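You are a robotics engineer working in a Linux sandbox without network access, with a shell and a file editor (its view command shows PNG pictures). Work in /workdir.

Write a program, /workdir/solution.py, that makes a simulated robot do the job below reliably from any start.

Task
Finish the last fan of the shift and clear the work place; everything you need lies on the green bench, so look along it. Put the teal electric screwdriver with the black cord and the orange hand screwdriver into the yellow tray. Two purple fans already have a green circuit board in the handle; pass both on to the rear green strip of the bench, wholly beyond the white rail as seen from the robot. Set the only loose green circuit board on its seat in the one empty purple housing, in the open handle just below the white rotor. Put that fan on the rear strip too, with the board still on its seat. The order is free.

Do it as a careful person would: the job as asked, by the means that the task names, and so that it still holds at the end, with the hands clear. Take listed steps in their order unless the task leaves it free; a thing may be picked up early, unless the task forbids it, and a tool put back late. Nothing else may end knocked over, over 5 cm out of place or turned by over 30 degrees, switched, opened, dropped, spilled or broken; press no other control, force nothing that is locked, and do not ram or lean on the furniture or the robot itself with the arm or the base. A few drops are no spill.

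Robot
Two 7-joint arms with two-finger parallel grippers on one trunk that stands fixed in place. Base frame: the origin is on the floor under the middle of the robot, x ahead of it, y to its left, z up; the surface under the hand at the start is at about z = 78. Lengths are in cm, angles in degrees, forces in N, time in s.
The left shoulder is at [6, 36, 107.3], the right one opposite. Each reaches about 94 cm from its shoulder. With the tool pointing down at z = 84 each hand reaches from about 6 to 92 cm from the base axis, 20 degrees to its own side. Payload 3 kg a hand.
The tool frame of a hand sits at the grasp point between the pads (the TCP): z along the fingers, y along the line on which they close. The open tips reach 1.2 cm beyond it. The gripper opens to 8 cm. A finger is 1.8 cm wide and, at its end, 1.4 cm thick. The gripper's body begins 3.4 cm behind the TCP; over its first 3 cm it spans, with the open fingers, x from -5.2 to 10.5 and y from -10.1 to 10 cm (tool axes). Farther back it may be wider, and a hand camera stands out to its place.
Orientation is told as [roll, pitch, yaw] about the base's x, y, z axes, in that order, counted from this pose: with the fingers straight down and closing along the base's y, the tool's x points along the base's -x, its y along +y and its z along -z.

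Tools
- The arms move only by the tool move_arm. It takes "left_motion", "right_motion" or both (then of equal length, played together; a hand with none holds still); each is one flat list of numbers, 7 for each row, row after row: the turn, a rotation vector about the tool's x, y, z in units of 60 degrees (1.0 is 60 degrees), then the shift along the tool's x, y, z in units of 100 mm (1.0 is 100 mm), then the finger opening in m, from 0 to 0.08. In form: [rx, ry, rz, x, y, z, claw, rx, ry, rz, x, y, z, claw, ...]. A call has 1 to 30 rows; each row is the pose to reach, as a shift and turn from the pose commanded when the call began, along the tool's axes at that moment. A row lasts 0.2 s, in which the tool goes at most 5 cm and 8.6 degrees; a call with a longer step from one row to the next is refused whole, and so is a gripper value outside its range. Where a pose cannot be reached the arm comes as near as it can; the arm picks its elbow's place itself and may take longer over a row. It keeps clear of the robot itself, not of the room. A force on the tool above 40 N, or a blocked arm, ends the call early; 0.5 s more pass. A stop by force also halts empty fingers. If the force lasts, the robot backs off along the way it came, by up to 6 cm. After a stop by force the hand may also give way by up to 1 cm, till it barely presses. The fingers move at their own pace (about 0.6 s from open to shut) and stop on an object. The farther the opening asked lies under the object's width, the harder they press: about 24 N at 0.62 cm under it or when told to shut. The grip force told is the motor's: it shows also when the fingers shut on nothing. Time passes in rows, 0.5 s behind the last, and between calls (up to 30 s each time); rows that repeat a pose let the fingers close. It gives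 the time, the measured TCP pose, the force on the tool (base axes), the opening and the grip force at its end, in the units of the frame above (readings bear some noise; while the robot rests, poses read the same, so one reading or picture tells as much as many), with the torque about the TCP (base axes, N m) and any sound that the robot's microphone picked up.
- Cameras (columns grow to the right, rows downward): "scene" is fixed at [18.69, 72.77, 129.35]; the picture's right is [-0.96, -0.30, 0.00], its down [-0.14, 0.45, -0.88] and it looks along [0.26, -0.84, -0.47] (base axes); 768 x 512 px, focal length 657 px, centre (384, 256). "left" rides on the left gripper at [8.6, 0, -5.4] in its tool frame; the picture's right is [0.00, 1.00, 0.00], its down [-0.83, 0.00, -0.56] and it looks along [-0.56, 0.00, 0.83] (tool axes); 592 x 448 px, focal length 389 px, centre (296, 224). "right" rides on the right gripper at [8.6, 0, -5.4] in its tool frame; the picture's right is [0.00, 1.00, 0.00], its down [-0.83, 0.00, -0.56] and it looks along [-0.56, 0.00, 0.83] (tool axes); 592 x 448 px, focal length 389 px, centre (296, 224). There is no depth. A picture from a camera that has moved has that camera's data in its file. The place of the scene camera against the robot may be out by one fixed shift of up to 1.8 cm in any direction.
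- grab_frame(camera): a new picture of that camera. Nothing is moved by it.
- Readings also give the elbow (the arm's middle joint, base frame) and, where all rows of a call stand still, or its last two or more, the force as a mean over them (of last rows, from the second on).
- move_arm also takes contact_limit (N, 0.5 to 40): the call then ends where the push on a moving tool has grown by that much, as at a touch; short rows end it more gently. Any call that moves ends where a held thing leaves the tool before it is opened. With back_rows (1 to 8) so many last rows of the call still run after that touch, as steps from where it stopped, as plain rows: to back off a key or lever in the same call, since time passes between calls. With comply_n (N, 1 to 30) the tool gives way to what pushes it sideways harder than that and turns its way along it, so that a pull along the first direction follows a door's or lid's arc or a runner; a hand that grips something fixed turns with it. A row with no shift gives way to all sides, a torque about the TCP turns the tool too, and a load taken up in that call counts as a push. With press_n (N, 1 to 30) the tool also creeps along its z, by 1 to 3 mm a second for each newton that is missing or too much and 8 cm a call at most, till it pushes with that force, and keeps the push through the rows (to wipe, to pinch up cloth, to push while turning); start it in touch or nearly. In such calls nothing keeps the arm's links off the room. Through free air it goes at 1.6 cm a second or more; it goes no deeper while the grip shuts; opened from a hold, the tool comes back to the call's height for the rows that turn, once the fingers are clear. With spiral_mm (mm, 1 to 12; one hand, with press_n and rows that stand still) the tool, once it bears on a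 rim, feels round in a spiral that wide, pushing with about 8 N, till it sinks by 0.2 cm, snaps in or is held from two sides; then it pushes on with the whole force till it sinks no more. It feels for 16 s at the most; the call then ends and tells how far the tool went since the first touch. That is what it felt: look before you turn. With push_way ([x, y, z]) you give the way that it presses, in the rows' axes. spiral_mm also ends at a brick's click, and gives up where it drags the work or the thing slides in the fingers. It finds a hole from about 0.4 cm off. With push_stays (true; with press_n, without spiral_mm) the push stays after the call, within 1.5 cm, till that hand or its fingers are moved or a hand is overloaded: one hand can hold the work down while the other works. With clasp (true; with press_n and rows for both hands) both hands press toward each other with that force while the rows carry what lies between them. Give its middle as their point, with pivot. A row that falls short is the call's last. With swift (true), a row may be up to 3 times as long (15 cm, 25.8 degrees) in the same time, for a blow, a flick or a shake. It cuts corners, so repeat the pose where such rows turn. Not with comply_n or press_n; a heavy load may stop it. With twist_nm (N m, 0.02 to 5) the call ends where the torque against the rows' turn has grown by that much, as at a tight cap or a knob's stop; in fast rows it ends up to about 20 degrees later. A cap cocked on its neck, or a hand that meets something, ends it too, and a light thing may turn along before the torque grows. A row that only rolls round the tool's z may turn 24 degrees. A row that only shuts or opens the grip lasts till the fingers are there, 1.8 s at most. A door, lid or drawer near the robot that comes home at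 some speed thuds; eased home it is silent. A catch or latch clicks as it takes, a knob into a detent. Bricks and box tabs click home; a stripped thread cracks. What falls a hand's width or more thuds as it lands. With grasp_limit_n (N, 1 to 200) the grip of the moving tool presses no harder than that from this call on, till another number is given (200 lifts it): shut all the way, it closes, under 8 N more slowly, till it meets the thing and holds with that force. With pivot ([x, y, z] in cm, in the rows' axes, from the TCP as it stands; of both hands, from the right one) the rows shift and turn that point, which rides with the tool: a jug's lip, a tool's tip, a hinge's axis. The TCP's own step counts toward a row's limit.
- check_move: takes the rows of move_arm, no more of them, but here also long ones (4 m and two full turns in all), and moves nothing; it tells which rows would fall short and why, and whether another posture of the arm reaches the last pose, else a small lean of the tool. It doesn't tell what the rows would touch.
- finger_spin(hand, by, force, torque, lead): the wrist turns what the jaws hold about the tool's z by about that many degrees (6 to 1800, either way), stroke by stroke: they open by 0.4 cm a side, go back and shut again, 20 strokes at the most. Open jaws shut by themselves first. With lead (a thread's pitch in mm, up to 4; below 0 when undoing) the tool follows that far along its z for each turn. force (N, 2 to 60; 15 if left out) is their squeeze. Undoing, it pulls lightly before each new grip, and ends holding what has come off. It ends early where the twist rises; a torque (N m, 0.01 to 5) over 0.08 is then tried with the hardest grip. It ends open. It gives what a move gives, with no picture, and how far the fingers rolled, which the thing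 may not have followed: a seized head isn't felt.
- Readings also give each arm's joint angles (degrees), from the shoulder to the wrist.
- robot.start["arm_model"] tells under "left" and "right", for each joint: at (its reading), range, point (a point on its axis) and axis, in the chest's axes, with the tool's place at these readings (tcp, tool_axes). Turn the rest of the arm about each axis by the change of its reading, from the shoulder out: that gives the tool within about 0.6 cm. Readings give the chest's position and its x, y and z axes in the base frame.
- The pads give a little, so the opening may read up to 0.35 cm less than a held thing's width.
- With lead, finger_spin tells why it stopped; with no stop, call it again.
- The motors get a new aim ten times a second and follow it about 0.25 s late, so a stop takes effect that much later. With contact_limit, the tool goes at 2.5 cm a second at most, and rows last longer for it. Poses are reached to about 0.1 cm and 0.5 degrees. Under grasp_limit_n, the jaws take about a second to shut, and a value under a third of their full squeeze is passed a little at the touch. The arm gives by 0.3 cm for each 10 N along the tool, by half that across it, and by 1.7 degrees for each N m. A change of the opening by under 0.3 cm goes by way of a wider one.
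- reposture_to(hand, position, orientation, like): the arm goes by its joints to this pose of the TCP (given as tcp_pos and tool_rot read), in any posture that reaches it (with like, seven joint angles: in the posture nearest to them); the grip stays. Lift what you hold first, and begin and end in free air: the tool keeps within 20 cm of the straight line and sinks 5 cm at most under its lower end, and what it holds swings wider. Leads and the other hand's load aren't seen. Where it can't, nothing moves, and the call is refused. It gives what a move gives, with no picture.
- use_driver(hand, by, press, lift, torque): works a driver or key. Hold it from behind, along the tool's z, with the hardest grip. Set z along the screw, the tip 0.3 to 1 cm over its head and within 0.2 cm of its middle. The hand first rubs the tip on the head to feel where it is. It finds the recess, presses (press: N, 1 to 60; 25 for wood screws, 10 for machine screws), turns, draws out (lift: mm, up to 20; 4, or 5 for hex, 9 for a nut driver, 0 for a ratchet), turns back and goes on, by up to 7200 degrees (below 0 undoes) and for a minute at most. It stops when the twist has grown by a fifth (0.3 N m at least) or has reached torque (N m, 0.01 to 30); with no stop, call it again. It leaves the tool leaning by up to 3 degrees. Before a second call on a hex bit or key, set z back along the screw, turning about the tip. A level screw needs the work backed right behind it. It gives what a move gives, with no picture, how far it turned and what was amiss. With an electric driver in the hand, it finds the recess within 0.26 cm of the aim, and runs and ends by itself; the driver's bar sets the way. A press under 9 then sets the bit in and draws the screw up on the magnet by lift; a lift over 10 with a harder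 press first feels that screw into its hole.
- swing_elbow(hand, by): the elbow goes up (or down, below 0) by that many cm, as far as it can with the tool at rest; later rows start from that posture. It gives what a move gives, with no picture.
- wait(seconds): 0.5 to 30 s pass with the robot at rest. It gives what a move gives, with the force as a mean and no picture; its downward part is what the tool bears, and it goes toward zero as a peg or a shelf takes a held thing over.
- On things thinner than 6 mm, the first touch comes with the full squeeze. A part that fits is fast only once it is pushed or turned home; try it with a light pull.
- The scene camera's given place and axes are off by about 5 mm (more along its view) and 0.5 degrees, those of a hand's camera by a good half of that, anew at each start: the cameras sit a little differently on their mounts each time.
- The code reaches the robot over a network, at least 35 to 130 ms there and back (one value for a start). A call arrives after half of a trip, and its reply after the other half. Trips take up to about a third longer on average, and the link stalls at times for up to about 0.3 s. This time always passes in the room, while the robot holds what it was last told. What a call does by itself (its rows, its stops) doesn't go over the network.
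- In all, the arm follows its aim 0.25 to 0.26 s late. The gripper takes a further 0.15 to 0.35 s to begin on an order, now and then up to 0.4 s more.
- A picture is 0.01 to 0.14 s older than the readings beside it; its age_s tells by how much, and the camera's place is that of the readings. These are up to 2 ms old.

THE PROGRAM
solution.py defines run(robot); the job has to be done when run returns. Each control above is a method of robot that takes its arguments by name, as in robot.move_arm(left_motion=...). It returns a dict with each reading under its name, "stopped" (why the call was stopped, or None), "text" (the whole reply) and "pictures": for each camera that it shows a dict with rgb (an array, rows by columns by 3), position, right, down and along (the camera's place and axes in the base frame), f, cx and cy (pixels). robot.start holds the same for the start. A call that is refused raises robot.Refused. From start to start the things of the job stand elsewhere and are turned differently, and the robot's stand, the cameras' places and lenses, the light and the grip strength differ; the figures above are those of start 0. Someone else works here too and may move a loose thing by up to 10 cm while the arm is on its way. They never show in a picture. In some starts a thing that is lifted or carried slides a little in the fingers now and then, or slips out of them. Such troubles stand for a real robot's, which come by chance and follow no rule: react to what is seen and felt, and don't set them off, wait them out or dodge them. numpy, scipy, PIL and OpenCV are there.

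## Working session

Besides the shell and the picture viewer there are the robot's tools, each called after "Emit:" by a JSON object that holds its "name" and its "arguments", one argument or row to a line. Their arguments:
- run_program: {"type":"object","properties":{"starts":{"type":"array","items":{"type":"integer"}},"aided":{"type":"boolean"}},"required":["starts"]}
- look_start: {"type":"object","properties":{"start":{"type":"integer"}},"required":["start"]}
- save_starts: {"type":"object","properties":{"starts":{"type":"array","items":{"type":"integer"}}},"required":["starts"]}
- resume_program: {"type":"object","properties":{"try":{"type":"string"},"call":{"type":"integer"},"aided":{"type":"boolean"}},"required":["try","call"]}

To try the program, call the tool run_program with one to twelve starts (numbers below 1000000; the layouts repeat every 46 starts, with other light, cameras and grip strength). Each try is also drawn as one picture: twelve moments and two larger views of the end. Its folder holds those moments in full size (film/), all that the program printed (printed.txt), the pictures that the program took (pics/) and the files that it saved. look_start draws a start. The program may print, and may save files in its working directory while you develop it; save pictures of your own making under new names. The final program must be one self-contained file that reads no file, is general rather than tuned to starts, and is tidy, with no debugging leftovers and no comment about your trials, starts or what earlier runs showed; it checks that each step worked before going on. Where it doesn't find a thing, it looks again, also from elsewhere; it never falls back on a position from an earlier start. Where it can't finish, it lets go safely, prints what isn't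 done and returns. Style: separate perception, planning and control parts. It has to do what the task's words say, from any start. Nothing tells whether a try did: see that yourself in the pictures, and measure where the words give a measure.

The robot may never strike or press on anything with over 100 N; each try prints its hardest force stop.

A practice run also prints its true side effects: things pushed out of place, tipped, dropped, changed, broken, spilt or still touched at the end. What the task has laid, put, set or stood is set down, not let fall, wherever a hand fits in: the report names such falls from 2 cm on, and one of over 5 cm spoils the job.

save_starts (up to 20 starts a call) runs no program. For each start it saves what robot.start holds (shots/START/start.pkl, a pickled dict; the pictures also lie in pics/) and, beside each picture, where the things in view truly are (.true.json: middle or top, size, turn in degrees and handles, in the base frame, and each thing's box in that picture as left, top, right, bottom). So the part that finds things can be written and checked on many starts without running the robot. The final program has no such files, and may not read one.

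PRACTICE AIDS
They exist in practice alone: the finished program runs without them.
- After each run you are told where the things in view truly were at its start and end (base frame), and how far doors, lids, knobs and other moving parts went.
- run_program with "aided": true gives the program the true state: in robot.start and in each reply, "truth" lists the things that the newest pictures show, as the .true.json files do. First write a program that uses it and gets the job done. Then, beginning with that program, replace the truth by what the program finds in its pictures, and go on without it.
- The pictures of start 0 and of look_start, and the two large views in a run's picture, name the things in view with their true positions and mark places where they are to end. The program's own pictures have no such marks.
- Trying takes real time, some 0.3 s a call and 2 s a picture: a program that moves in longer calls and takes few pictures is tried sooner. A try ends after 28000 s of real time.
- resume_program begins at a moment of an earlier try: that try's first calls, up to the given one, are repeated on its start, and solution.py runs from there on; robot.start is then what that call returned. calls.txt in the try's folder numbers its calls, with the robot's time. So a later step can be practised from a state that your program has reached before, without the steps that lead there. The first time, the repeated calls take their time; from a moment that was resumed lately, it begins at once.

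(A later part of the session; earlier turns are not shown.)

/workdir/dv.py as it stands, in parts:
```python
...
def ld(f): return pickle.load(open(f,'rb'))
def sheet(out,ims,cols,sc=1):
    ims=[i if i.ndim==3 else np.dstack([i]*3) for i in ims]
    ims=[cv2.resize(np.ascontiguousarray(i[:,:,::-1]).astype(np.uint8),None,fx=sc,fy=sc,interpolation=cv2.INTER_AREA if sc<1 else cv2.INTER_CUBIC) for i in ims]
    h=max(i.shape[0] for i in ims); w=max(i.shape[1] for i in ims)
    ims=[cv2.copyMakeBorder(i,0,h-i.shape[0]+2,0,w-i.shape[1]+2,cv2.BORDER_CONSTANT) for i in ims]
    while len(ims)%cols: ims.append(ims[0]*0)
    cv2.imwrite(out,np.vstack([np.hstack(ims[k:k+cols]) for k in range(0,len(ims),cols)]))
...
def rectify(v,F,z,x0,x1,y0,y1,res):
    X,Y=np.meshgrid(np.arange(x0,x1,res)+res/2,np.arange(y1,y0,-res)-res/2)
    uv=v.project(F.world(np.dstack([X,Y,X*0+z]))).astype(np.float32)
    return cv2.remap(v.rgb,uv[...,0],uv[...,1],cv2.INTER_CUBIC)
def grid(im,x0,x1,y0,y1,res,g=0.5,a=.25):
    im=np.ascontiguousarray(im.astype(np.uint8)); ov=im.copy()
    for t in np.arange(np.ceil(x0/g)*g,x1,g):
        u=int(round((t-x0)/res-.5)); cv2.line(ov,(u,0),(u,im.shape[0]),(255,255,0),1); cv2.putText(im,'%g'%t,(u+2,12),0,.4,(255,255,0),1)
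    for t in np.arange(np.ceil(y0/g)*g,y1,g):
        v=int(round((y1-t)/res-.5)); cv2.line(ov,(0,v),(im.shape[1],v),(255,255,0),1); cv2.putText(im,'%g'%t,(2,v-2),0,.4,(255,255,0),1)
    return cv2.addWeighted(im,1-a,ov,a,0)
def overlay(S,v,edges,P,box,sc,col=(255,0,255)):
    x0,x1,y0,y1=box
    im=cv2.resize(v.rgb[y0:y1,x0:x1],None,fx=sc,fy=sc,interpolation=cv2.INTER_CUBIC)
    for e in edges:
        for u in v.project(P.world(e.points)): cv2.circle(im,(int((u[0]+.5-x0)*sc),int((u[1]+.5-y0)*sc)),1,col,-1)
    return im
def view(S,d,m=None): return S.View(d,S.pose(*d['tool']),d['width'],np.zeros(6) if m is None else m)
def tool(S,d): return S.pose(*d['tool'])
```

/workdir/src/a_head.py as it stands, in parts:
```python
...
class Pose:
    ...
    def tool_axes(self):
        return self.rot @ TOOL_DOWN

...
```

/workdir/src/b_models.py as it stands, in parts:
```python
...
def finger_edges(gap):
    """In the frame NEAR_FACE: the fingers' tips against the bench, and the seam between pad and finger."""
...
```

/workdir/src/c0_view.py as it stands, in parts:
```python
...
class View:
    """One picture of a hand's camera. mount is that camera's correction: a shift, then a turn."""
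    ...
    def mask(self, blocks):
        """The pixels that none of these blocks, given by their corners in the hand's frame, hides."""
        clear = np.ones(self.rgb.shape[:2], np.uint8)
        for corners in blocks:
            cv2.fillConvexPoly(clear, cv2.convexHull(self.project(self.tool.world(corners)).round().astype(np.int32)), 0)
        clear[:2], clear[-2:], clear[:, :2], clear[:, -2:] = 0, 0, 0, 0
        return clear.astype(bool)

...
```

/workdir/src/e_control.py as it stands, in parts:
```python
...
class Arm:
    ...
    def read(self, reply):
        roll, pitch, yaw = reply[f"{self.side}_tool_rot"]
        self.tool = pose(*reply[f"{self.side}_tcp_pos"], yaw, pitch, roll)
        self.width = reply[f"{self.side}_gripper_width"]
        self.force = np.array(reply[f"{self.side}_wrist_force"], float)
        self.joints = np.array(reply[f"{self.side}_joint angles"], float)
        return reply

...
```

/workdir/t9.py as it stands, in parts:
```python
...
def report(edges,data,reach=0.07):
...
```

```bash
cd /workdir; cat src/d_plan.py src/e_control.py; cat dev_lib.py; cat dev_x.py; cat dv.py
```

```text
# ----------------------------------------------------------------------------------------------
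# Planning
# ----------------------------------------------------------------------------------------------

class Kinematics:
    """One arm's reach, with its elbow up."""
    MARGINS = np.array([10.0, 10.0, 10.0, 6.0, 10.0, 10.0, 10.0])
    LEAST_ELBOW_BEND = 45.0

    def __init__(self, start, side):
        model = start["arm_model"][side]
        chest, axes = np.array(start["chest position"], float), np.array(start["chest axes"], float)
        self.sense = 1.0 if side == "right" else -1.0
        self.zero = np.array(model["at"], float)
        self.limits = np.array(model["range"], float)
        self.points = np.array(model["point"]) @ axes + chest
        self.axes = np.array(model["axis"]) @ axes
        self.tcp = np.array(model["tcp"]) @ axes + chest
        self.tool_axes = (np.array(model["tool_axes"]) @ axes).T
        self.shoulder = self.points[0]

    def forward(self, joints):
        """The tool's place and axes, and its Jacobian with lengths in units of 30 cm."""
        turns = Rotation.from_rotvec(self.axes * (joints - self.zero)[:, None], degrees=True).as_matrix()
        rot, shift, points, axes = np.eye(3), np.zeros(3), [], []
        for point, axis, turn in zip(self.points, self.axes, turns):
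            points.append(rot @ point + shift)
            axes.append(rot @ axis)
            shift = shift + rot @ (point - turn @ point)
            rot = rot @ turn
        tcp, axes = rot @ self.tcp + shift, np.array(axes)
        return tcp, rot @ self.tool_axes, np.vstack([np.cross(axes, tcp - points).T / 30.0, axes.T])

    def azimuth(self, pos):
        return np.degrees(np.arctan2(pos[1] - self.shoulder[1], pos[0] - self.shoulder[0]))

    def unwound(self, tool):
        """The same pose, with its yaw counted the way round that the last joint can go."""
        middle = self.azimuth(tool.pos) - self.sense * self.limits[6].mean()
        return replace(tool, yaw=middle + wrap(tool.yaw - middle))

    def inverse(self, tool):
        azimuth, axes = self.azimuth(tool.pos), tool.tool_axes
        last = self.sense * (azimuth - self.unwound(tool).yaw)
        joints = np.array([self.sense * azimuth, 10.0, 0.0, 115.0, 0.0, 75.0, last])
        for _ in range(25):
            tcp, rot, jacobian = self.forward(joints)
            error = np.r_[(tool.pos - tcp) / 30.0, Rotation.from_matrix(axes @ rot.T).as_rotvec()]
            if np.linalg.norm(error) < 2e-3:
                return joints
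            jacobian[:, 2] = 0.0
            step = jacobian.T @ np.linalg.solve(jacobian @ jacobian.T + 1e-3 * np.eye(6), error)
            joints = joints + np.degrees(step) * min(1.0, 0.4 / np.abs(step).max())
        return None

    def slack(self, *tools):
        """The least room, in degrees, that any joint has left at these poses; below 0 if out of reach."""
        least = np.inf
        for tool in tools:
            joints = self.inverse(tool)
            if joints is None:
                return -90.0
            room = np.minimum(joints - self.limits[:, 0], self.limits[:, 1] - joints) - self.MARGINS
            least = min(least, room.min(), joints[3] - self.LEAST_ELBOW_BEND)
            if least < 0:
                break
        return least

    def swing(self, start, goal, step, turn):
        """Poses from start to goal along which the joints turn evenly, and never sink below both ends."""
        first, last = self.inverse(start), self.inverse(goal)
        if first is None or last is None:
            return straight(start, goal, step, turn)
        floor, count = min(start.pos[2], goal.pos[2]), 1
        while True:
            places = [self.forward(first + (last - first) * k / count) for k in range(1, count)]
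            poses = [Pose.of([*tcp[:2], max(tcp[2], floor)], axes @ TOOL_DOWN) for tcp, axes, _ in places] + [goal]
            longest = max(max(distance(a, b) / step, turn_between(a, b) / turn) for a, b in zip([start] + poses, poses))
            longest = max(longest, abs(last[6] - first[6]) / count / 90.0)
            if longest <= 1.0:
                return poses
            count = int(count * longest) + 1


def straight(start, goal, step, turn):
    """Evenly spaced poses on the straight line from start to goal."""
    change = Rotation.from_matrix(start.rot.T @ goal.rot).as_rotvec()
    count = int(max(distance(start, goal) / step, turn_between(start, goal) / turn)) + 1
    return [Pose.of(start.pos + (goal.pos - start.pos) * k / count, start.rot @ Rotation.from_rotvec(change * k / count).as_matrix())
            for k in range(1, count + 1)]


def viewpoint(target, span, yaw, slant=0.0):
    """The tool pose whose camera looks at a point, slant degrees off the vertical."""
    tool = pose(0, 0, 0, yaw, CAMERA_LEAN - slant)
    return tool.shifted(np.asarray(target) - tool.tool_axes @ (CAMERA_OFFSET + CAMERA_AXIS * span))



# ----------------------------------------------------------------------------------------------
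# Control
# ----------------------------------------------------------------------------------------------

class Trouble(Exception):
    """A step did not go as planned."""


class Slipped(Trouble):
    """The held thing left the fingers."""


class Touched(Trouble):
    """The hand met something."""


class Arm:
    """Moves one hand, and keeps track of where it was told to be (aim) and where it is (tool)."""
    ROWS_A_CALL = 20

    def __init__(self, robot, side):
        self.robot, self.side = robot, side
        self.kinematics = Kinematics(robot.start, side)
        self.mount = np.zeros(6)
        self.opening = 8.0
        self.read(robot.start)
        self.aim = self.tool

    def read(self, reply):
        roll, pitch, yaw = reply[f"{self.side}_tool_rot"]
        self.tool = pose(*reply[f"{self.side}_tcp_pos"], yaw, pitch, roll)
        self.width = reply[f"{self.side}_gripper_width"]
        self.force = np.array(reply[f"{self.side}_wrist_force"], float)
        self.joints = np.array(reply[f"{self.side}_joint angles"], float)
        return reply

    def picture(self):
        reply = self.robot.grab_frame(camera=self.side)
        return View(reply["pictures"][self.side], self.mount, self.width)

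    def play(self, poses, **limits):
        """Run through poses that lie one row apart."""
        for first in range(0, len(poses), self.ROWS_A_CALL):
            part, axes, rows = poses[first:first + self.ROWS_A_CALL], self.aim.tool_axes, []
            for tool in part:
                turn = Rotation.from_matrix(axes.T @ tool.tool_axes).as_rotvec(degrees=True)
                rows += [*(turn / 60.0), *((tool.pos - self.aim.pos) @ axes / 10.0), self.opening / 100.0]
            stopped = self.read(self.robot.move_arm(**{f"{self.side}_motion": [float(v) for v in rows]}, **limits))["stopped"]
            arrived = not stopped and distance(self.tool, part[-1]) < 1.0 and turn_between(self.tool, part[-1]) < 5.0
            self.aim = part[-1] if arrived else self.tool
            if stopped:
                raise (Slipped if "left the tool" in stopped else Touched)(stopped)
            if not arrived:
                raise Trouble(f"the {self.side} arm fell short")

    def move(self, *goals, step=4.0, turn=7.5, **limits):
        """Go through the goals in straight lines."""
        poses = [self.aim]
        for goal in goals:
            poses += straight(poses[-1], goal, step, turn)
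        self.play(poses[1:], **limits)

    def travel(self, goal, height=TRAVEL_Z, step=4.0, turn=7.5):
        """Rise to a free height, swing over to above the goal, and sink to it."""
        start, end = (tool.at_height(max(tool.pos[2], height)) for tool in (self.aim, goal))
        self.play(straight(self.aim, start, step, turn) + self.kinematics.swing(start, end, step, turn)
                  + straight(end, goal, step, turn))

    def settle(self, goal, within=0.04, tries=8):
        """Take out what is left between the measured pose and the goal."""
        for _ in range(tries):
            if distance(self.tool, goal) < within and turn_between(self.tool, goal) < 10.0 * within:
                return
            turned = goal.rot @ self.tool.rot.T @ self.aim.rot
            self.play([Pose.of(self.aim.pos + goal.pos - self.tool.pos, turned)] * 2)

    def fingers(self, opening, force=200):
        """Open or shut the fingers and wait till they stand."""
        self.opening = opening
        for _ in range(4):
            before = self.width
            self.play([self.aim] * 4, grasp_limit_n=force)
            if min(abs(self.width - opening), abs(self.width - before)) < 0.1:
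                return

import pickle, time
TR={}
_picture=Arm.picture
def picture(arm,name=None):
    r=arm.robot.grab_frame(camera=arm.side); p=r['pictures'][arm.side]
    for o in r.get('truth') or []: TR[o['name']]=o
    if name:
        d={k:np.array(p[k]) for k in ['rgb','position','right','down','along','f','cx','cy']}
        d.update(truth=r.get('truth'),side=arm.side,width=arm.width,tool=[*arm.tool.pos,arm.tool.yaw,arm.tool.pitch,arm.tool.roll],mount=arm.mount.copy())
        pickle.dump(d,open(name+'.pkl','wb'))
    return View(p,arm.mount,arm.width)
Arm.picture=picture
LOG=open('log.txt','w')
def log(*a): print(*a,file=LOG,flush=True)
def fmt(p): return '(%.3f %.3f %.3f | %.1f %.1f %.1f)'%(*p.pos,p.yaw,p.pitch,p.roll)
def near(p,r): return lambda pts: np.linalg.norm(pts-p[:2],axis=1)<r
def look(arm,target,span,yaw,slant,name=None):
    for dy in (0,20,-20,40,-40,60,-60,90,-90,130,-130,180):
        v=viewpoint(target,span,yaw+dy,slant)
        if arm.kinematics.slack(v,v.at_height(max(v.pos[2],TRAVEL_Z)))>0:
            arm.travel(v); return arm.picture(name)
    raise Trouble('no view')
def slide(edges,v,F,rng=0.9,st=0.07):
    g=np.arange(-rng,rng+.01,st); sh=np.array([[x,y,0] for x in g for y in g]); s=np.zeros(len(sh))
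    for e in edges:
        a,b=(v.sample(e.layer,v.project(F.world(e.points+k*e.normals)[None]+sh[:,None])) for k in (.05,-.05))
        s+=np.clip(a-b,-.15,.15).sum(1)
    return F.shifted(sh[s.argmax()])
def calibrate(arm,F):
    vs=[look(arm,F.world([0,-0.5,3]),16,F.yaw+dy,sl) for dy,sl in ((180,0),(90,25),(0,0),(-90,25))]
    singles=[snap_outline(FAN.edges,[v],F,0.9,LEVEL) for v in vs]
    P=np.vstack([e.points for e in FAN.edges])[::5]
    uv=[v.project(f.pose.world(P)) for v,f in zip(vs,singles)]
    x=least_squares(lambda x: np.r_[np.concatenate([(v.project(pose(x[0],x[1],78,x[2]).world(P),x[3:])-u).ravel() for v,u in zip(vs,uv)]),x[3:]*[3,3,3,30,30,30]],np.r_[F.pos[:2],F.yaw,np.zeros(6)]).x
    arm.mount[:]=x[3:]
    f=fit_outline(FAN.edges,vs,pose(x[0],x[1],78,x[2]),FLAT,(.12,.07,.05),True)
    log('cal',[round(s.support,2) for s in singles],round(f.support,2),arm.mount.round(2))
    return f.pose
def refit(arm,F,yaw,name=None,edges=FAN.edges):
    arm.opening=8.0
    v=look(arm,F.world([0,-0.5,3]),16,yaw,0,name)
    sc,p=search(FAN,[v],near(F.world([*HEAD,0]),8))[0]
    f=snap_outline(edges,[v],p,0.7,LEVEL,(-3,0,3))
    log('fan',round(sc,2),round(f.support,2),fmt(F.inverse()@f.pose))
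    return f.pose,v
def tlog(F,*names):
    for n in names:
        o=TR.get(n)
        if o: log('   T',n,F.local(o['centre']).round(2),None if 'yaw' not in o else round(wrap(o['yaw']-F.yaw)),o.get('tilt'),o.get('foot_top_z'))
def reds(v,F,z=4.0):
    r,c=np.nonzero((v.layers['red']>0.5)&v.clear)
    return F.local(v.onto_level(np.c_[c,r],F.pos[2]+z))
ANCH={1:np.array([0.92,1.12,3.55]),-1:np.array([-0.7,1.12,3.55])}
def lead_path(F,side,x,flip,sweep,yaw,lift=27,pull=0.0,y=-1.2):
    pinch=pose(x,y,3.72+TIP_LENGTH,90+flip)
    rel=pose(*ANCH[side]).inverse()@pinch
    up=[pose(*ANCH[side],0,0,-a)@rel for a in np.linspace(0,lift,6)]
    out=[]
    for t in np.linspace(0,1,int(sweep/5)+1)[1:]:
        tip=pose(*ANCH[side],side*sweep*t,0,-lift)@rel.shifted([0,-pull*t,0])@pose(0,0,-0.9)
        out.append(replace(tip,yaw=tip.yaw-side*(sweep-yaw)*t)@pose(0,0,0.9))
    return [F@p for p in up+out]
def path_slack(arm,path):
    q=[arm.kinematics.inverse(p) for p in path[::3]+path[-1:]]
    return -99 if any(a is None for a in q) or np.abs(np.diff(q,axis=0)).max()>60 else arm.kinematics.slack(*path[::3],path[-1])
def do_lead(arm,F,v,side,sweep,yaw,gap=0.18,**kw):
    p=reds(v,F); p=p[(abs(p[:,1]+1.2)<0.9)&(p[:,0]*side>0)&(abs(p[:,0])<2.2)]
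    x=p[:,0].mean()
    paths=[lead_path(F,side,x,fl,sweep,yaw,**kw) for fl in (0,180)]
    sl=[path_slack(arm,p) for p in paths]; path=paths[int(np.argmax(sl))]; log('lead',side,x.round(2),len(p),np.round(sl))
    arm.opening=1.2
    arm.travel(path[0].raised(2.0))
    arm.move(path[0].raised(0.15),step=0.4); arm.settle(path[0],0.07,3); arm.picture(f'at{side}')
    arm.fingers(gap); w=arm.width
    arm.move(*path[1:6]); arm.picture(f'up{side}')
    arm.move(*path[6:]); arm.picture(f'out{side}'); log('  w',w,arm.width); tlog(F,'current fan housing')
    arm.fingers(1.0); arm.move(arm.aim.raised(2.5),step=0.6)
    F,v=refit(arm,F,F.yaw,f'f{side}'); tlog(F,'wide display plug' if side>0 else 'narrow motor plug')
    p=reds(v,F,3.75); p=p[(p[:,0]*side>0)&(p[:,0]>-1.55)&(p[:,0]<1.9)&(p[:,1]<1.5)&(p[:,1]>-3)]; log('  lowest y',p[:,1].min().round(2) if len(p) else None)
    return F,v
def begin(robot):
    arms={s:Arm(robot,s) for s in ('left','right')}
    L,R=arms['left'],arms['right']
    for o in robot.start['truth']: TR[o['name']]=o
    park={'left':pose(42,58,112),'right':pose(42,-58,112)}
    L.travel(park['left']); R.travel(pose(40,-10,116,0,20)); R.picture()
    o=TR['current fan housing']; F=pose(*o['centre'][:2],78,o['yaw'])
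    arm=R
    if TR['circuit board']['centre'][1]+F.pos[1]>0: R.travel(park['right']); arm=L
    return arm,calibrate(arm,F)
def pick_board(arm,F,gx=-0.4,gz=0.95):
    arm.opening=4
    for k in range(2):
        o=TR['circuit board']; v=look(arm,o['centre'],18,o['yaw']+180,0)
    o=TR['circuit board']
    sc,p=search(BOARD,[v],near(np.array(o['centre']),2))[0]
    f=snap_outline(BOARD.edges,[v],p@BOARD.rest,0.3,LEVEL); B=f.pose; log('board',round(sc,2),round(f.support,2),fmt(B))
    grips=[pose(gx,0,gz,fl) for fl in (180,0)]
    G=max(grips,key=lambda g:min(15,arm.kinematics.slack(B@g,F@SEAT@g)))
    arm.travel((B@G).raised(5)); v2=arm.picture('hover')
    f=fit_outline(BOARD.edges,[v,v2],B,LEVEL); log('board hover',round(f.support,2),fmt(f.pose)); B=f.pose
    arm.move((B@G).raised(0.3),contact_limit=5); arm.settle(B@G,0.06); arm.picture('pre')
    arm.fingers(0,8); log('width',arm.width,arm.force); arm.picture('grip')
    arm.move(arm.aim.raised(2),step=0.5)
    return G
def over_seat(arm,F,G):
    over=F@SEAT@G
    arm.travel(over.raised(8)); v1=arm.picture('o8')
    arm.move(over.raised(3)); v2=arm.picture('o3')
    h=fit_outline(BOARD.edges,[v2],arm.tool@G.inverse(),np.array([1,1,1,0,1,0])); G2=(arm.tool.inverse()@h.pose).inverse(); log('held',round(h.support,2),fmt(G2),fmt(G)); G2=G
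    for vs in ([v2],[v1]):
        f=fit_outline(FAN.edges,vs,F,LEVEL); log('fan under',round(f.support,2),fmt(F.inverse()@f.pose))
    return f.pose,G2
def drop(arm,F2,G2,off=(0,0,1.1),gap=3.5):
    goal=F2@SEAT.shifted(off)@G2
    arm.move(goal.raised(0.2),step=0.5); arm.settle(goal,0.025); log('at',fmt(goal.inverse()@arm.tool),arm.force); arm.picture('drop0')
    arm.fingers(gap); arm.picture('drop1')
    arm.move(arm.aim.raised(3),step=0.6)
def check(arm,F):
    F,v=refit(arm,F,F.yaw,'end0',FAN_SHELL); v2=look(arm,F.world([0,-0.5,3]),15,F.yaw+90,25,'end1')
    f=fit_outline(FAN_SHELL,[v,v2],F,LEVEL)
    b=snap_outline(BOARD.edges,[v,v2],F@SEAT,0.4,FREE); log('seated',round(b.support,2),fmt((f.pose@SEAT).inverse()@b.pose)); tlog(F,'circuit board')
def resume(robot,f):
    d=pickle.load(open('/workdir/runs/'+f+'.pkl','rb')); arm=Arm(robot,d['side']); arm.mount[:]=d['mount']; arm.opening=arm.width
    for o in d['truth']+list(robot.start.get('truth') or []): TR[o['name']]=o
    o=TR['current fan housing']; return arm,pose(*o['centre'][:2],78,o['yaw'])
def pick_socket(arm,F,B0,gx=-0.95,gz=0.22):
    arm.opening=1.7
    v=look(arm,B0,18,TR['circuit board']['yaw']+180,0); B0=TR['circuit board']['centre']; v=look(arm,B0,18,TR['circuit board']['yaw']+180,0)
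    sc,p=search(BOARD,[v],near(np.array(B0),2))[0]
    f=snap_outline(BOARD.edges,[v],p@BOARD.rest,0.3,LEVEL); B=f.pose; log('board',round(sc,2),round(f.support,2),fmt(B))
    grips=[pose(gx,-0.6,gz+TIP_LENGTH,fl) for fl in (180,0)]
    G=max(grips,key=lambda g:min(0,arm.kinematics.slack(B@g,F@SEAT@g)))
    arm.travel((B@G).raised(4)); v2=arm.picture('hover')
    f=fit_outline(BOARD.edges,[v,v2],B,LEVEL); log('board hover',round(f.support,2),fmt(f.pose)); B=f.pose
    arm.move(B@G.raised(0.5),contact_limit=5); arm.settle(B@G.raised(0.5),0.08); arm.move(B@G); arm.settle(B@G,0.06); arm.picture('pre')
    arm.fingers(0,8); log('width',arm.width,arm.force); arm.picture('grip')
    arm.move(arm.aim.raised(2),step=0.5)
    return G
def run(robot):
    arm,F=begin(robot)
    F,v=refit(arm,F,F.yaw,'f0')
    F,v=do_lead(arm,F,v,1,105,85,pull=0.1)
    F,v=do_lead(arm,F,v,-1,60,60)
    G=pick_socket(arm,F,TR['circuit board']['centre'])
    F2,G2=over_seat(arm,F,G)
    drop(arm,F2,G2,(0,0,0.08),1.5); check(arm,F)
import pickle, glob, numpy as np, cv2, re
def runs(lo=11,hi=21): return [d for d in sorted(glob.glob('runs/*')) if lo<=int(d[5:8])<=hi]
def ld(f): return pickle.load(open(f,'rb'))
def sheet(out,ims,cols,sc=1):
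    ims=[i if i.ndim==3 else np.dstack([i]*3) for i in ims]
    ims=[cv2.resize(np.ascontiguousarray(i[:,:,::-1]).astype(np.uint8),None,fx=sc,fy=sc,interpolation=cv2.INTER_AREA if sc<1 else cv2.INTER_CUBIC) for i in ims]
    h=max(i.shape[0] for i in ims); w=max(i.shape[1] for i in ims)
    ims=[cv2.copyMakeBorder(i,0,h-i.shape[0]+2,0,w-i.shape[1]+2,cv2.BORDER_CONSTANT) for i in ims]
    while len(ims)%cols: ims.append(ims[0]*0)
    cv2.imwrite(out,np.vstack([np.hstack(ims[k:k+cols]) for k in range(0,len(ims),cols)]))
import os
def build(*parts):
    g={'__name__':'dvm'}; import sys,types
    m=types.ModuleType('dvm'); sys.modules['dvm']=m
    exec(''.join(open(f'src/{p}.py').read() for p in parts),m.__dict__); return m
def T(d,name):
    for o in d['truth'] or []:
        if o['name']==name: return o
def rectify(v,F,z,x0,x1,y0,y1,res):
    X,Y=np.meshgrid(np.arange(x0,x1,res)+res/2,np.arange(y1,y0,-res)-res/2)
    uv=v.project(F.world(np.dstack([X,Y,X*0+z]))).astype(np.float32)
    return cv2.remap(v.rgb,uv[...,0],uv[...,1],cv2.INTER_CUBIC)
def grid(im,x0,x1,y0,y1,res,g=0.5,a=.25):
    im=np.ascontiguousarray(im.astype(np.uint8)); ov=im.copy()
    for t in np.arange(np.ceil(x0/g)*g,x1,g):
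        u=int(round((t-x0)/res-.5)); cv2.line(ov,(u,0),(u,im.shape[0]),(255,255,0),1); cv2.putText(im,'%g'%t,(u+2,12),0,.4,(255,255,0),1)
    for t in np.arange(np.ceil(y0/g)*g,y1,g):
        v=int(round((y1-t)/res-.5)); cv2.line(ov,(0,v),(im.shape[1],v),(255,255,0),1); cv2.putText(im,'%g'%t,(2,v-2),0,.4,(255,255,0),1)
    return cv2.addWeighted(im,1-a,ov,a,0)
def overlay(S,v,edges,P,box,sc,col=(255,0,255)):
    x0,x1,y0,y1=box
    im=cv2.resize(v.rgb[y0:y1,x0:x1],None,fx=sc,fy=sc,interpolation=cv2.INTER_CUBIC)
    for e in edges:
        for u in v.project(P.world(e.points)): cv2.circle(im,(int((u[0]+.5-x0)*sc),int((u[1]+.5-y0)*sc)),1,col,-1)
    return im
def view(S,d,m=None): return S.View(d,S.pose(*d['tool']),d['width'],np.zeros(6) if m is None else m)
def tool(S,d): return S.pose(*d['tool'])
```

```bash
cd /workdir; cat t8.py; cat t9.py; cat t17.py; cat t16.py; cat sh.py; ls runs/018_start0 runs/012_start2; cat runs/018_start*/log.txt
```

```text
from dv import *
import t9
S=t9.S
out={}; data=[]
old=ld('cal.pkl')
for r in runs(11,12):
    for side in 'lr':
        ds=[ld(f) for f in sorted(glob.glob(f'{r}/fan_{side}?.pkl'))]
        p,yaw,m=old[r,side]; m=m.copy()
        B=np.mean([d['position']-tool(S,d).pos-tool(S,d).tool_axes@S.CAMERA_OFFSET for d in ds],0)
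        vs=[view(S,d,m) for d in ds]
        f=S.fit_outline(S.FAN.edges,vs,S.Pose(p-B*[1,1,0],yaw),S.FLAT,(.15,.1,.07,.05),True)
        out[r,side]=(f.pose.pos,f.pose.yaw,m.copy())
        print(r[9:],side,'%.2f'%f.support,f.pose.pos.round(3),'%.2f'%f.pose.yaw,m.round(2))
        for v in vs[::2]:
            v.clear=v.mask([]); data.append((v,v.tool@S.NEAR_FACE))
pickle.dump(out,open('cal2.pkl','wb'))
t9.report(S.finger_edges(8.0),data,0.3)
v,P=data[0]; sheet('v/a.png',[overlay(S,v,S.finger_edges(8.0),P,(0,592,300,448),2)],1)
# per-edge refinement
from dv import *
import sys
S=build('a_head','b_models','c0_view','c1_fit')
def report(edges,data,reach=0.07):
    for e in edges:
        A=[];b=[];W=[];n=0
        circ=np.ptp(e.normals,axis=0).max()>0.01
        for v,F in data:
            px,nm,w,seen=S.find_edge(v,e,F,reach); p0=v.project(F.world(e.points))
            cols=[e.normals,S.UP]+([[1,0,0],[0,1,0]] if circ else [])
            A.append(np.array([np.sum((v.project(F.world(e.points+0.01*np.array(c)))-p0)*nm,1)/.01 for c in cols]).T); b.append(np.sum((px-p0)*nm,1)); W.append(w); n+=seen.sum()
        A=np.vstack(A); b=np.concatenate(b); W=np.concatenate(W); x=np.zeros(A.shape[1])
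        for k in range(6):
            w=W/(1+((A@x-b)/.5)**2); x=np.linalg.solve((A.T*w)@A+np.eye(len(x))*30,(A.T*w)@b)
        r=A@x-b
        c=e.points.mean(0); 
        print(f"{e.layer:8s} at {c.round(2)} n {e.normals[0].round(1)[:2] if not circ else 'ring'} dn {x[0]:+.3f} dz {x[1]:+.3f} {x[2:].round(3) if circ else ''} w {W.sum()/max(n,1):.2f} med {np.median(abs(r[W>.2])):.2f} ok {((abs(r)<1.2)&(W>.2)).sum()/max(n,1):.2f}")
if __name__=='__main__':
    cal=ld('cal.pkl'); data=[]
    for (r,side),(p,yaw,m) in cal.items():
        if abs(m).max()>1.2: continue
        for f in sorted(glob.glob(f'{r}/fan_{side}?.pkl')):
            d=ld(f); data.append((S.View(d,m,d['width']),S.Pose(p,yaw)))
    report(S.FAN.edges,data)
    top=[(v,F) for v,F in data if v.camera()[1][2,2]<-0.99]
    a=(-2.6,2.6,-3,2.2,0.007)
    ims=[grid(np.clip(np.mean([rectify(v,F,z,*a) for v,F in top],0)*1.6-90,0,255),*a) for z in (3.04,3.62)]
    sheet('v/a.png',ims,2)
from dv import *
S=build('a_head','b_models','c0_view','c1_fit')
cal=ld('cal.pkl'); data=[]
for (r,side),(p,yaw,m) in list(cal.items()):
    if abs(m).max()>1.2: continue
    for f in sorted(glob.glob(f'{r}/fan_{side}?.pkl')):
        d=ld(f); data.append((S.View(d,m,d['width']),S.Pose(p,yaw)))
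print(len(data))
xs=np.arange(-2.3,1.6,.02); zs=np.arange(2.4,4.6,.02)
out={1:[],-1:[]}
for y in np.arange(1.05,-4.3,-0.3):
    X,Z=np.meshgrid(xs,zs); P=np.dstack([X,X*0+y,Z])
    s=np.mean([v.sample('red',v.project(F.world(P))) for v,F in data],0)
    t=''
    for side in (-1,1):
        w=np.clip(s*(X*side>0)-0.85*(s*(X*side>0)).max(),0,1); c=((w*X).sum()/w.sum(),(w*Z).sum()/w.sum()); out[side].append((c[0],y,c[1])); t+='  x %.2f z %.2f (%.2f)'%(*c,(s*(X*side>0)).max())
    print('y %.2f'%y,t)
pickle.dump(out,open('leads.pkl','wb'))
a=(-2.6,2.6,-3,1.8,0.009)
ims=[grid(np.clip(np.mean([rectify(v,F,z,*a) for v,F in data],0)*1.8-130,0,255),*a,a=.15) for z in (2.8,3.06,3.36,3.62)]
sheet('v/a.png',ims,2)
from dv import *
S=build('a_head','b_models','c0_view','c1_fit')
ims=[]
for r in ('018_start0','018_start2'):
  for n in ('pre','grip','o8'):
    d=ld(f'runs/{r}/{n}.pkl'); v=view(S,d); t=tool(S,d)
    P=t@S.pose(-0.95,-0.6,1.42,180).inverse()
    ims.append(overlay(S,v,S.BOARD.edges,P,(196,356,250,410),2.5))
    f=S.snap_outline(S.BOARD.edges,[v],P,0.3,S.FREE); g=f.pose.inverse()@t
    print(r,n,round(f.support,2),g.pos.round(2),np.round([g.yaw,g.pitch,g.roll],1),T(d,'circuit board'))
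sheet('v/a.png',ims,3)
from dv import *
import sys
# sh.py cols scale crop(x0,x1,y0,y1|-) files...
cols=int(sys.argv[1]); sc=float(sys.argv[2]); c=[0,592,0,448] if sys.argv[3]=='-' else list(map(int,sys.argv[3].split(',')))
ims=[]
for f in sys.argv[4:]:
    im=ld(f)['rgb'] if f.endswith('pkl') else cv2.imread(f)[:,:,::-1]
    im=np.ascontiguousarray(im[c[2]:c[3],c[0]:c[1]]); cv2.putText(im,f.split('_start')[-1][:-4],(3,14),0,.5,(255,255,0),1); ims.append(im)
sheet('v/a.png',ims,cols,sc)
runs/012_start2:
board_l0.pkl
board_l1.pkl
board_r0.pkl
board_r1.pkl
calls.txt
done_l0.pkl
electric_l0.pkl
fan_l0.pkl
fan_l1.pkl
fan_l2.pkl
fan_l3.pkl
fan_r0.pkl
fan_r1.pkl
fan_r2.pkl
fan_r3.pkl
film
film.png
hand_l0.pkl
log.txt
pics
printed.txt
solution.py
survey-10.pkl
survey-42.pkl
survey16.pkl
survey44.pkl

runs/018_start0:
at-1.pkl
at1.pkl
calls.txt
drop0.pkl
drop1.pkl
end0.pkl
end1.pkl
f-1.pkl
f0.pkl
f1.pkl
film
film.png
grip.pkl
hover.pkl
log.txt
o3.pkl
o8.pkl
out-1.pkl
out1.pkl
pics
pre.pkl
printed.txt
solution.py
up-1.pkl
up1.pkl
cal [0.99, 0.95, 0.96, 0.97] 0.96 [0.1  0.18 0.03 0.08 0.04 0.02]
fan 0.95 0.97 (0.008 0.013 0.005 | -0.0 0.0 0.0)
lead 1 1.06 274 [-99 -99]
  w 0.2 0.2
   T current fan housing [0.4  0.45 2.5 ] 3 0 [78.0, 83.0]
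fan 0.98 0.96 (0.222 0.621 -0.034 | 3.4 0.0 0.0)
   T wide display plug [ 5.42 -1.01  3.33] -106 5 [80.9, 81.7]
  lowest y 0.75
lead -1 -1.75 248 [ 22. -99.]
  w 0.2 0.2
   T current fan housing [-0.42 -0.18  2.53] -12 0 [78.0, 83.0]
fan 0.97 0.98 (-0.506 -0.109 0.043 | -12.8 0.0 0.0)
   T narrow motor plug [-4.   -2.7   2.49] -49 1 [80.2, 80.9]
  lowest y 0.74
board 0.98 0.99 (56.445 -17.923 78.511 | -155.5 12.0 0.0)
board hover 0.93 (56.438 -17.904 78.451 | -155.3 12.0 0.0)
width 0.91 [-1.6  1.3  3.2]
held 0.37 (-1.139 -0.473 1.241 | -180.0 1.8 0.0) (-0.950 -0.600 1.420 | 180.0 0.0 0.0)
fan under 0.81 (-0.002 -0.012 0.052 | 0.2 0.0 0.0)
fan under 0.98 (0.052 0.015 0.018 | -0.0 0.0 0.0)
at (-0.017 -0.047 -0.016 | 0.2 -0.1 0.3) [ 0.3 -1.2  2.1]
fan 0.96 0.99 (-0.054 0.246 0.025 | -1.1 0.0 0.0)
seated 0.9 (-0.164 0.018 0.181 | 1.4 5.8 0.1)
   T circuit board [ 0.23 -0.64  3.36] 2 6 [80.7, 82.0]
cal [1.0, 0.99, 0.98, 0.97] 0.92 [-0.23  0.25  0.23 -0.02  0.33  0.12]
fan 0.96 0.99 (-0.032 -0.034 -0.009 | 0.0 0.0 0.0)
lead 1 1.06 263 [ 35. -99.]
  w 0.17 0.18
   T current fan housing [-0.01  0.11  2.51] 2 0 [78.0, 83.0]
fan 0.95 0.98 (-0.169 0.339 -0.009 | 1.6 0.0 0.0)
   T wide display plug [ 0.88 -4.4   2.92] -96 14 [80.5, 81.3]
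  lowest y -3.0
lead -1 -1.75 288 [32. -2.]
  w 0.18 0.18
   T current fan housing [-0.06 -0.03  2.52] -2 0 [78.0, 83.0]
fan 0.96 0.98 (-0.055 -0.025 0.030 | -1.9 0.0 0.0)
   T narrow motor plug [-4.65 -1.89  2.39] -126 3 [80.0, 80.7]
  lowest y 0.8
board 0.98 0.99 (60.863 -0.946 78.480 | -144.4 12.0 0.0)
board hover 0.97 (60.874 -0.962 78.522 | -144.3 12.0 0.0)
width 0.95 [ 0.6  0.1 -0.5]
held 0.65 (-0.710 -0.620 1.572 | 180.0 -3.2 0.0) (-0.950 -0.600 1.420 | 180.0 0.0 0.0)
fan under 0.68 (-0.073 0.112 0.070 | 0.1 0.0 0.0)
fan under 0.96 (-0.047 0.079 0.044 | 0.0 0.0 0.0)
at (0.073 -0.039 0.030 | -0.2 0.0 0.1) [0.9 0.6 1.1]
fan 0.95 0.99 (0.003 0.202 0.021 | 0.5 0.0 0.0)
seated 0.91 (-0.076 -0.019 0.249 | -0.8 -5.2 -0.3)
   T circuit board [ 0.22 -0.69  3.47] -1 7 [80.8, 82.1]
cal [0.97, 0.97, 0.97, 0.94] 0.9 [-0.08 -0.07 -0.29  0.18 -0.08 -0.02]
fan 0.88 0.97 (0.016 -0.011 -0.003 | 0.0 0.0 0.0)
lead 1 1.06 256 [21. 21.]
  w 0.21 0.19
   T current fan housing [0.05 0.16 2.5 ] 2 0 [78.0, 83.0]
fan 0.99 0.96 (-0.098 0.426 -0.033 | 3.2 0.0 0.0)
   T wide display plug [ 1.19 -4.21  2.94] -89 56 [80.5, 81.3]
  lowest y -2.98
lead -1 -1.77 246 [18. 13.]
  w 0.21 0.21
   T current fan housing [0.04 0.03 2.54] -2 0 [78.0, 83.0]
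fan 0.45 0.0 (-9.850 2.772 0.036 | -8.2 0.0 0.0)
   T narrow motor plug [10.92 -4.34  9.  ] -86 6 [86.7, 87.4]
  lowest y None
board 0.98 0.99 (53.662 0.708 78.535 | 171.1 12.0 0.0)
board hover 0.92 (53.663 0.706 78.471 | 170.9 12.0 0.0)
width 0.95 [-0.1  0.3  0.5]
held 0.31 (1.529 -0.602 -0.001 | -0.0 -9.8 0.0) (-0.950 -0.600 1.420 | 0.0 0.0 0.0)
fan under 0.01 (0.307 -0.019 0.096 | -2.9 0.0 0.0)
fan under 0.0 (0.000 -0.000 0.000 | 0.0 0.0 0.0)
at (0.018 -0.015 -0.025 | -0.1 0.1 0.3) [ 0.8 -1.   0.5]
fan 0.42 0.08 (0.192 -1.410 -0.379 | 15.9 0.0 0.0)
seated 0.26 (0.261 -0.037 0.094 | -1.3 1.9 -0.2)
   T circuit board [0.3  0.28 0.78] -12 12 [77.6, 79.3]
```

View /workdir/start0/pics/000_scene.png

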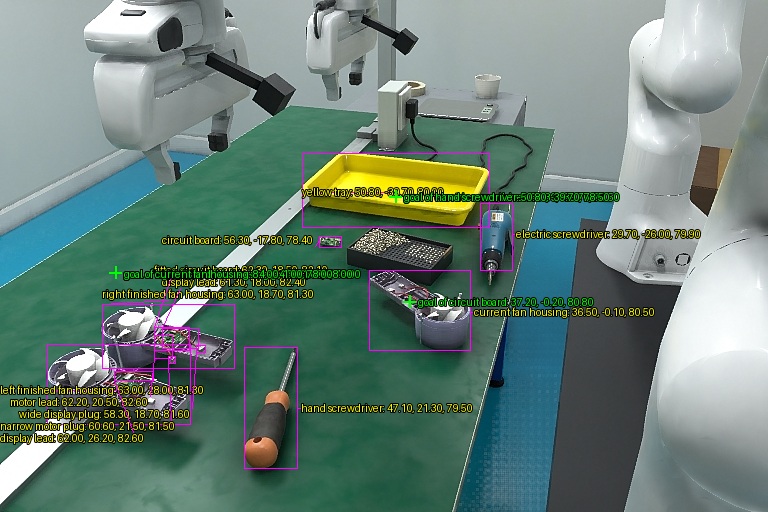

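```bash
cd /workdir; python sh.py 2 2.4 150,450,80,380 runs/018_start0/f0.pkl runs/018_start0/end0.pkl runs/012_start2/fan_l1.pkl runs/012_start2/fan_l3.pkl
```

```text
(no output)
```

View /workdir/v/a.png

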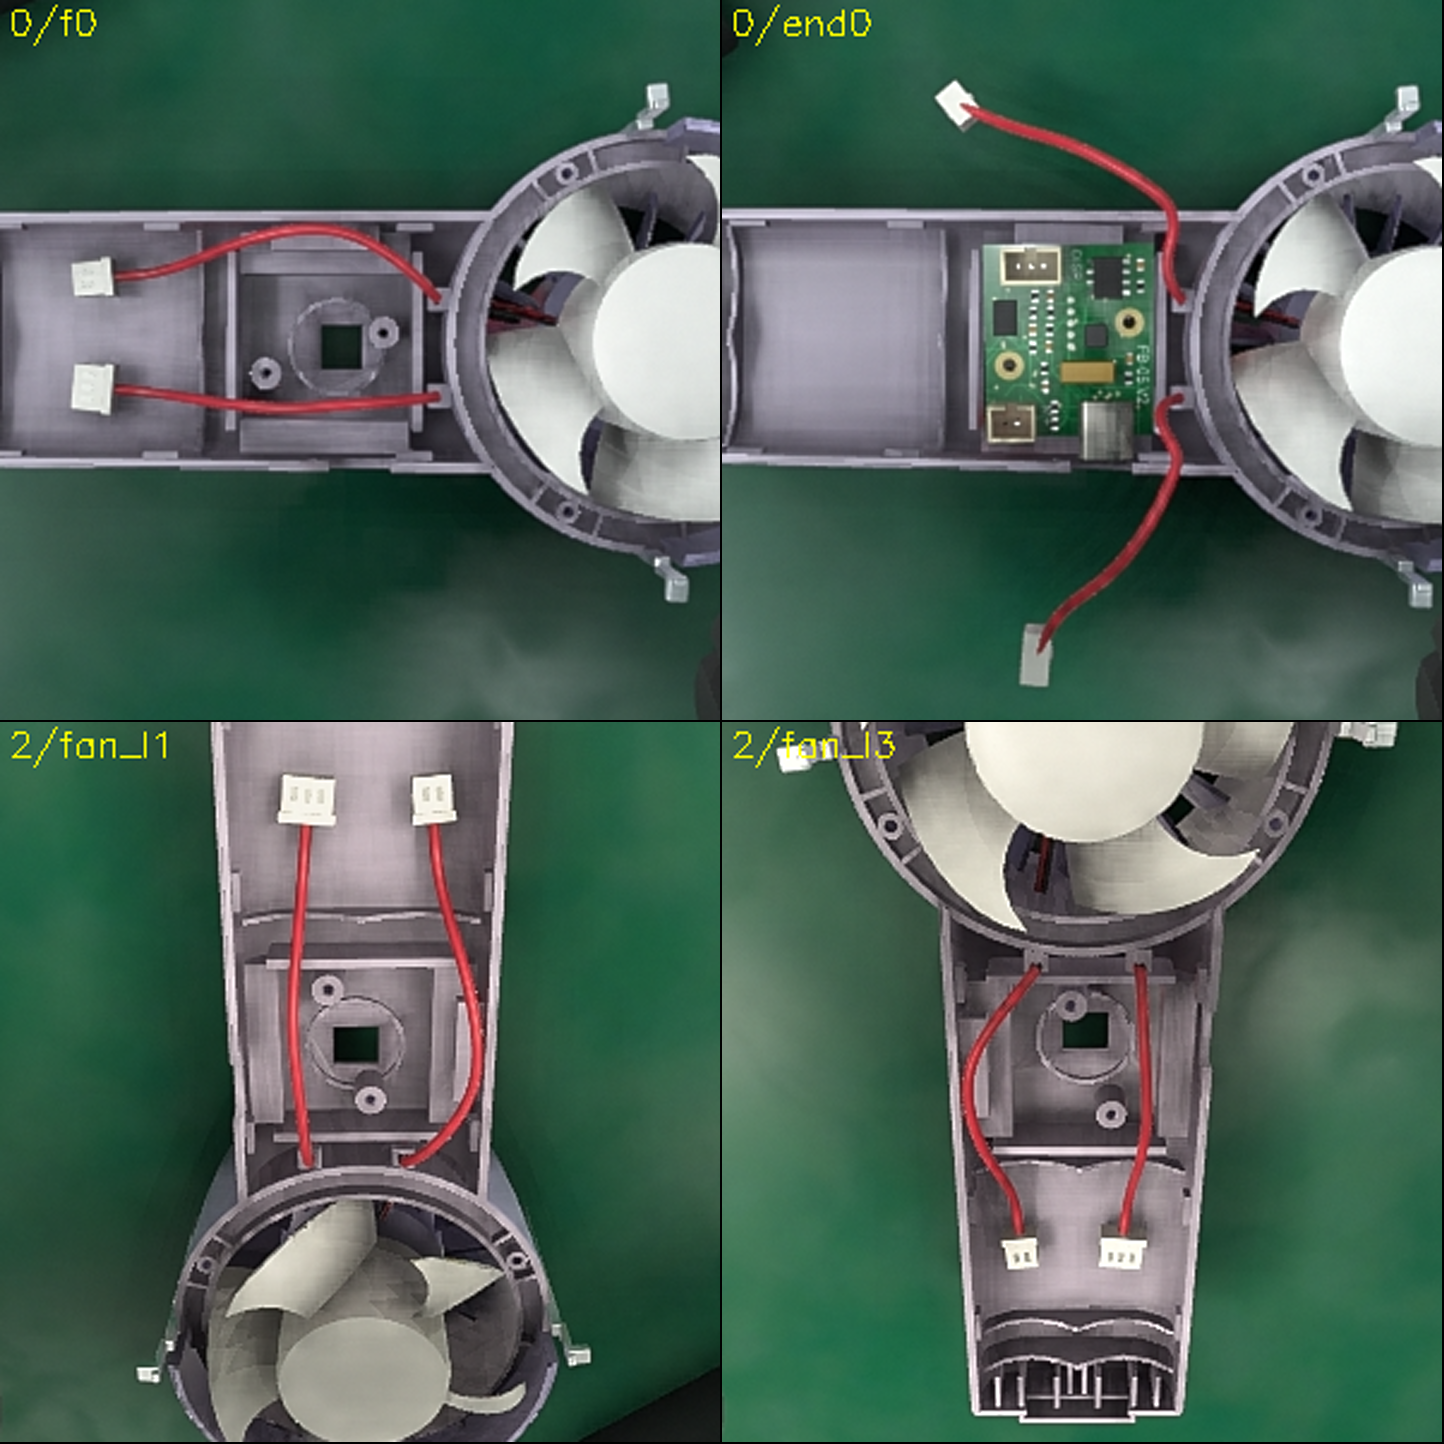

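```bash
cd /workdir; python - <<'E'
import re
s=open('src/e_control.py').read()
s=s.replace('View(reply["pictures"][self.side], self.mount, self.width)','View(reply["pictures"][self.side], self.tool, self.width, self.mount)')
open('src/e_control.py','w').write(s)
s=open('dev_lib.py').read()
s=s.replace('return View(p,arm.mount,arm.width)','return View(p,arm.tool,arm.width,arm.mount)')
open('dev_lib.py','w').write(s)
E
cat > t18.py <<'E'
from dv import *
import t9
S=t9.S
cal=ld('cal2.pkl'); data=[]
for (r,side),(p,yaw,m) in cal.items():
    ds=[ld(f) for f in sorted(glob.glob(f'{r}/fan_{side}?.pkl'))]
    d=ds[0]; B=(d['position']-tool(S,d).pos-tool(S,d).tool_axes@S.CAMERA_OFFSET)
    print(r[9:],side,m.round(2),B.round(2),d['width'])
    for d in ds[::2]:
        v=view(S,d,m); v.clear=v.mask([]); data.append((v,v.tool))
t9.report(S.finger_edges(8.0),[(v,t@S.NEAR_FACE) for v,t in data],0.2)
a=(-1.5,1.5,3.6,6.0,0.005)
ims=[grid(np.clip(np.mean([rectify(v,t@S.NEAR_FACE,z,*a) for v,t in data],0)*2.5,0,255),*a,a=.15) for z in (0.9,0.6)]
v,t=data[0]
ims.append(overlay(S,v,S.finger_edges(8.0),t@S.NEAR_FACE,(0,160,310,448),3.7))
ims.append(overlay(S,v,S.finger_edges(8.0),t@S.NEAR_FACE,(432,592,310,448),3.7))
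sheet('v/a.png',ims,2)
E
python t18.py
```

```text
start1 l [-0.04  0.12 -0.05  0.08  0.07  0.04] [-0.01  0.02  0.05] 8.03
start1 r [-0.14 -0.25 -0.05  0.1   0.19  0.08] [ 0.13 -0.02 -0.04] 8.01
start10 l [-0.03 -0.02 -0.4   0.06  0.04  0.05] [ 0.04 -0.01  0.11] 8.01
start10 r [-0.13 -0.17 -0.28  0.11 -0.33 -0.11] [-0.02 -0.13  0.01] 7.97
start11 l [ 0.14 -0.22 -0.25  0.37 -0.23 -0.04] [0.05 0.   0.05] 8.02
start11 r [-0.12  0.26 -0.24  0.04  0.01 -0.01] [ 0.02 -0.12  0.01] 7.99
start15 l [ 0.27  0.15  0.24 -0.01  0.11  0.02] [ 0.02 -0.04  0.04] 8.0
start15 r [ 0.01  0.35 -0.5   0.12 -0.07 -0.05] [ 0.    0.1  -0.01] 8.01
start17 l [ 0.26 -0.14 -0.16  0.24  0.04 -0.01] [ 0.02 -0.04  0.07] 8.0
start17 r [-0.17 -0.07 -0.08 -0.1  -0.03 -0.04] [-0.14 -0.06  0.03] 8.0
start2 l [-0.22  0.24  0.16 -0.02  0.36  0.14] [0.   0.01 0.12] 7.98
start2 r [ 0.05 -0.05 -0.15  0.1   0.12  0.03] [-0.02 -0.16 -0.01] 8.0
start3 l [-0.08 -0.09 -0.37  0.13 -0.04 -0.02] [ 0.01 -0.01  0.07] 8.01
start3 r [-0.18  0.15 -0.83  0.05  0.07  0.03] [ 0.04  0.13 -0.01] 8.0
start4 l [-0.19 -0.18  0.35  0.   -0.   -0.03] [ 0.07 -0.01  0.07] 7.99
start4 r [-0.07  0.19 -0.36  0.11  0.22  0.07] [-0.09 -0.1   0.01] 8.02
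start5 l [0.04 0.25 0.24 0.2  0.17 0.05] [ 0.03 -0.06  0.06] 8.0
start5 r [-0.07  0.1   0.57  0.21  0.36 -0.01] [-0.19 -0.04  0.02] 7.97
start7 l [ 0.01 -0.18 -0.36  0.06 -0.1   0.03] [-0.07 -0.    0.08] 8.02
start7 r [ 0.2  -0.03 -0.38  0.   -0.09  0.04] [ 0.17  0.03 -0.01] 8.02
start8 l [ 0.04 -0.07  0.05  0.11 -0.09 -0.07] [0.09 0.03 0.07] 7.99
start8 r [ 0.23  0.25  0.16  0.09 -0.07  0.01] [ 0.11 -0.11 -0.02] 8.0
ungreen  at [-1.08 -4.73  0.78] n [1. 0.] dn -0.048 dz -0.131  w 0.93 med 0.76 ok 0.69
light    at [-0.02 -5.    0.9 ] n [-0. -1.] dn -0.017 dz -0.018  w 1.00 med 0.71 ok 0.78
ungreen  at [-1.08  4.72  0.78] n [1. 0.] dn +0.076 dz +0.013  w 0.93 med 0.77 ok 0.62
light    at [-0.03  5.    0.9 ] n [-0.  1.] dn +0.040 dz -0.116  w 1.00 med 0.90 ok 0.63
```

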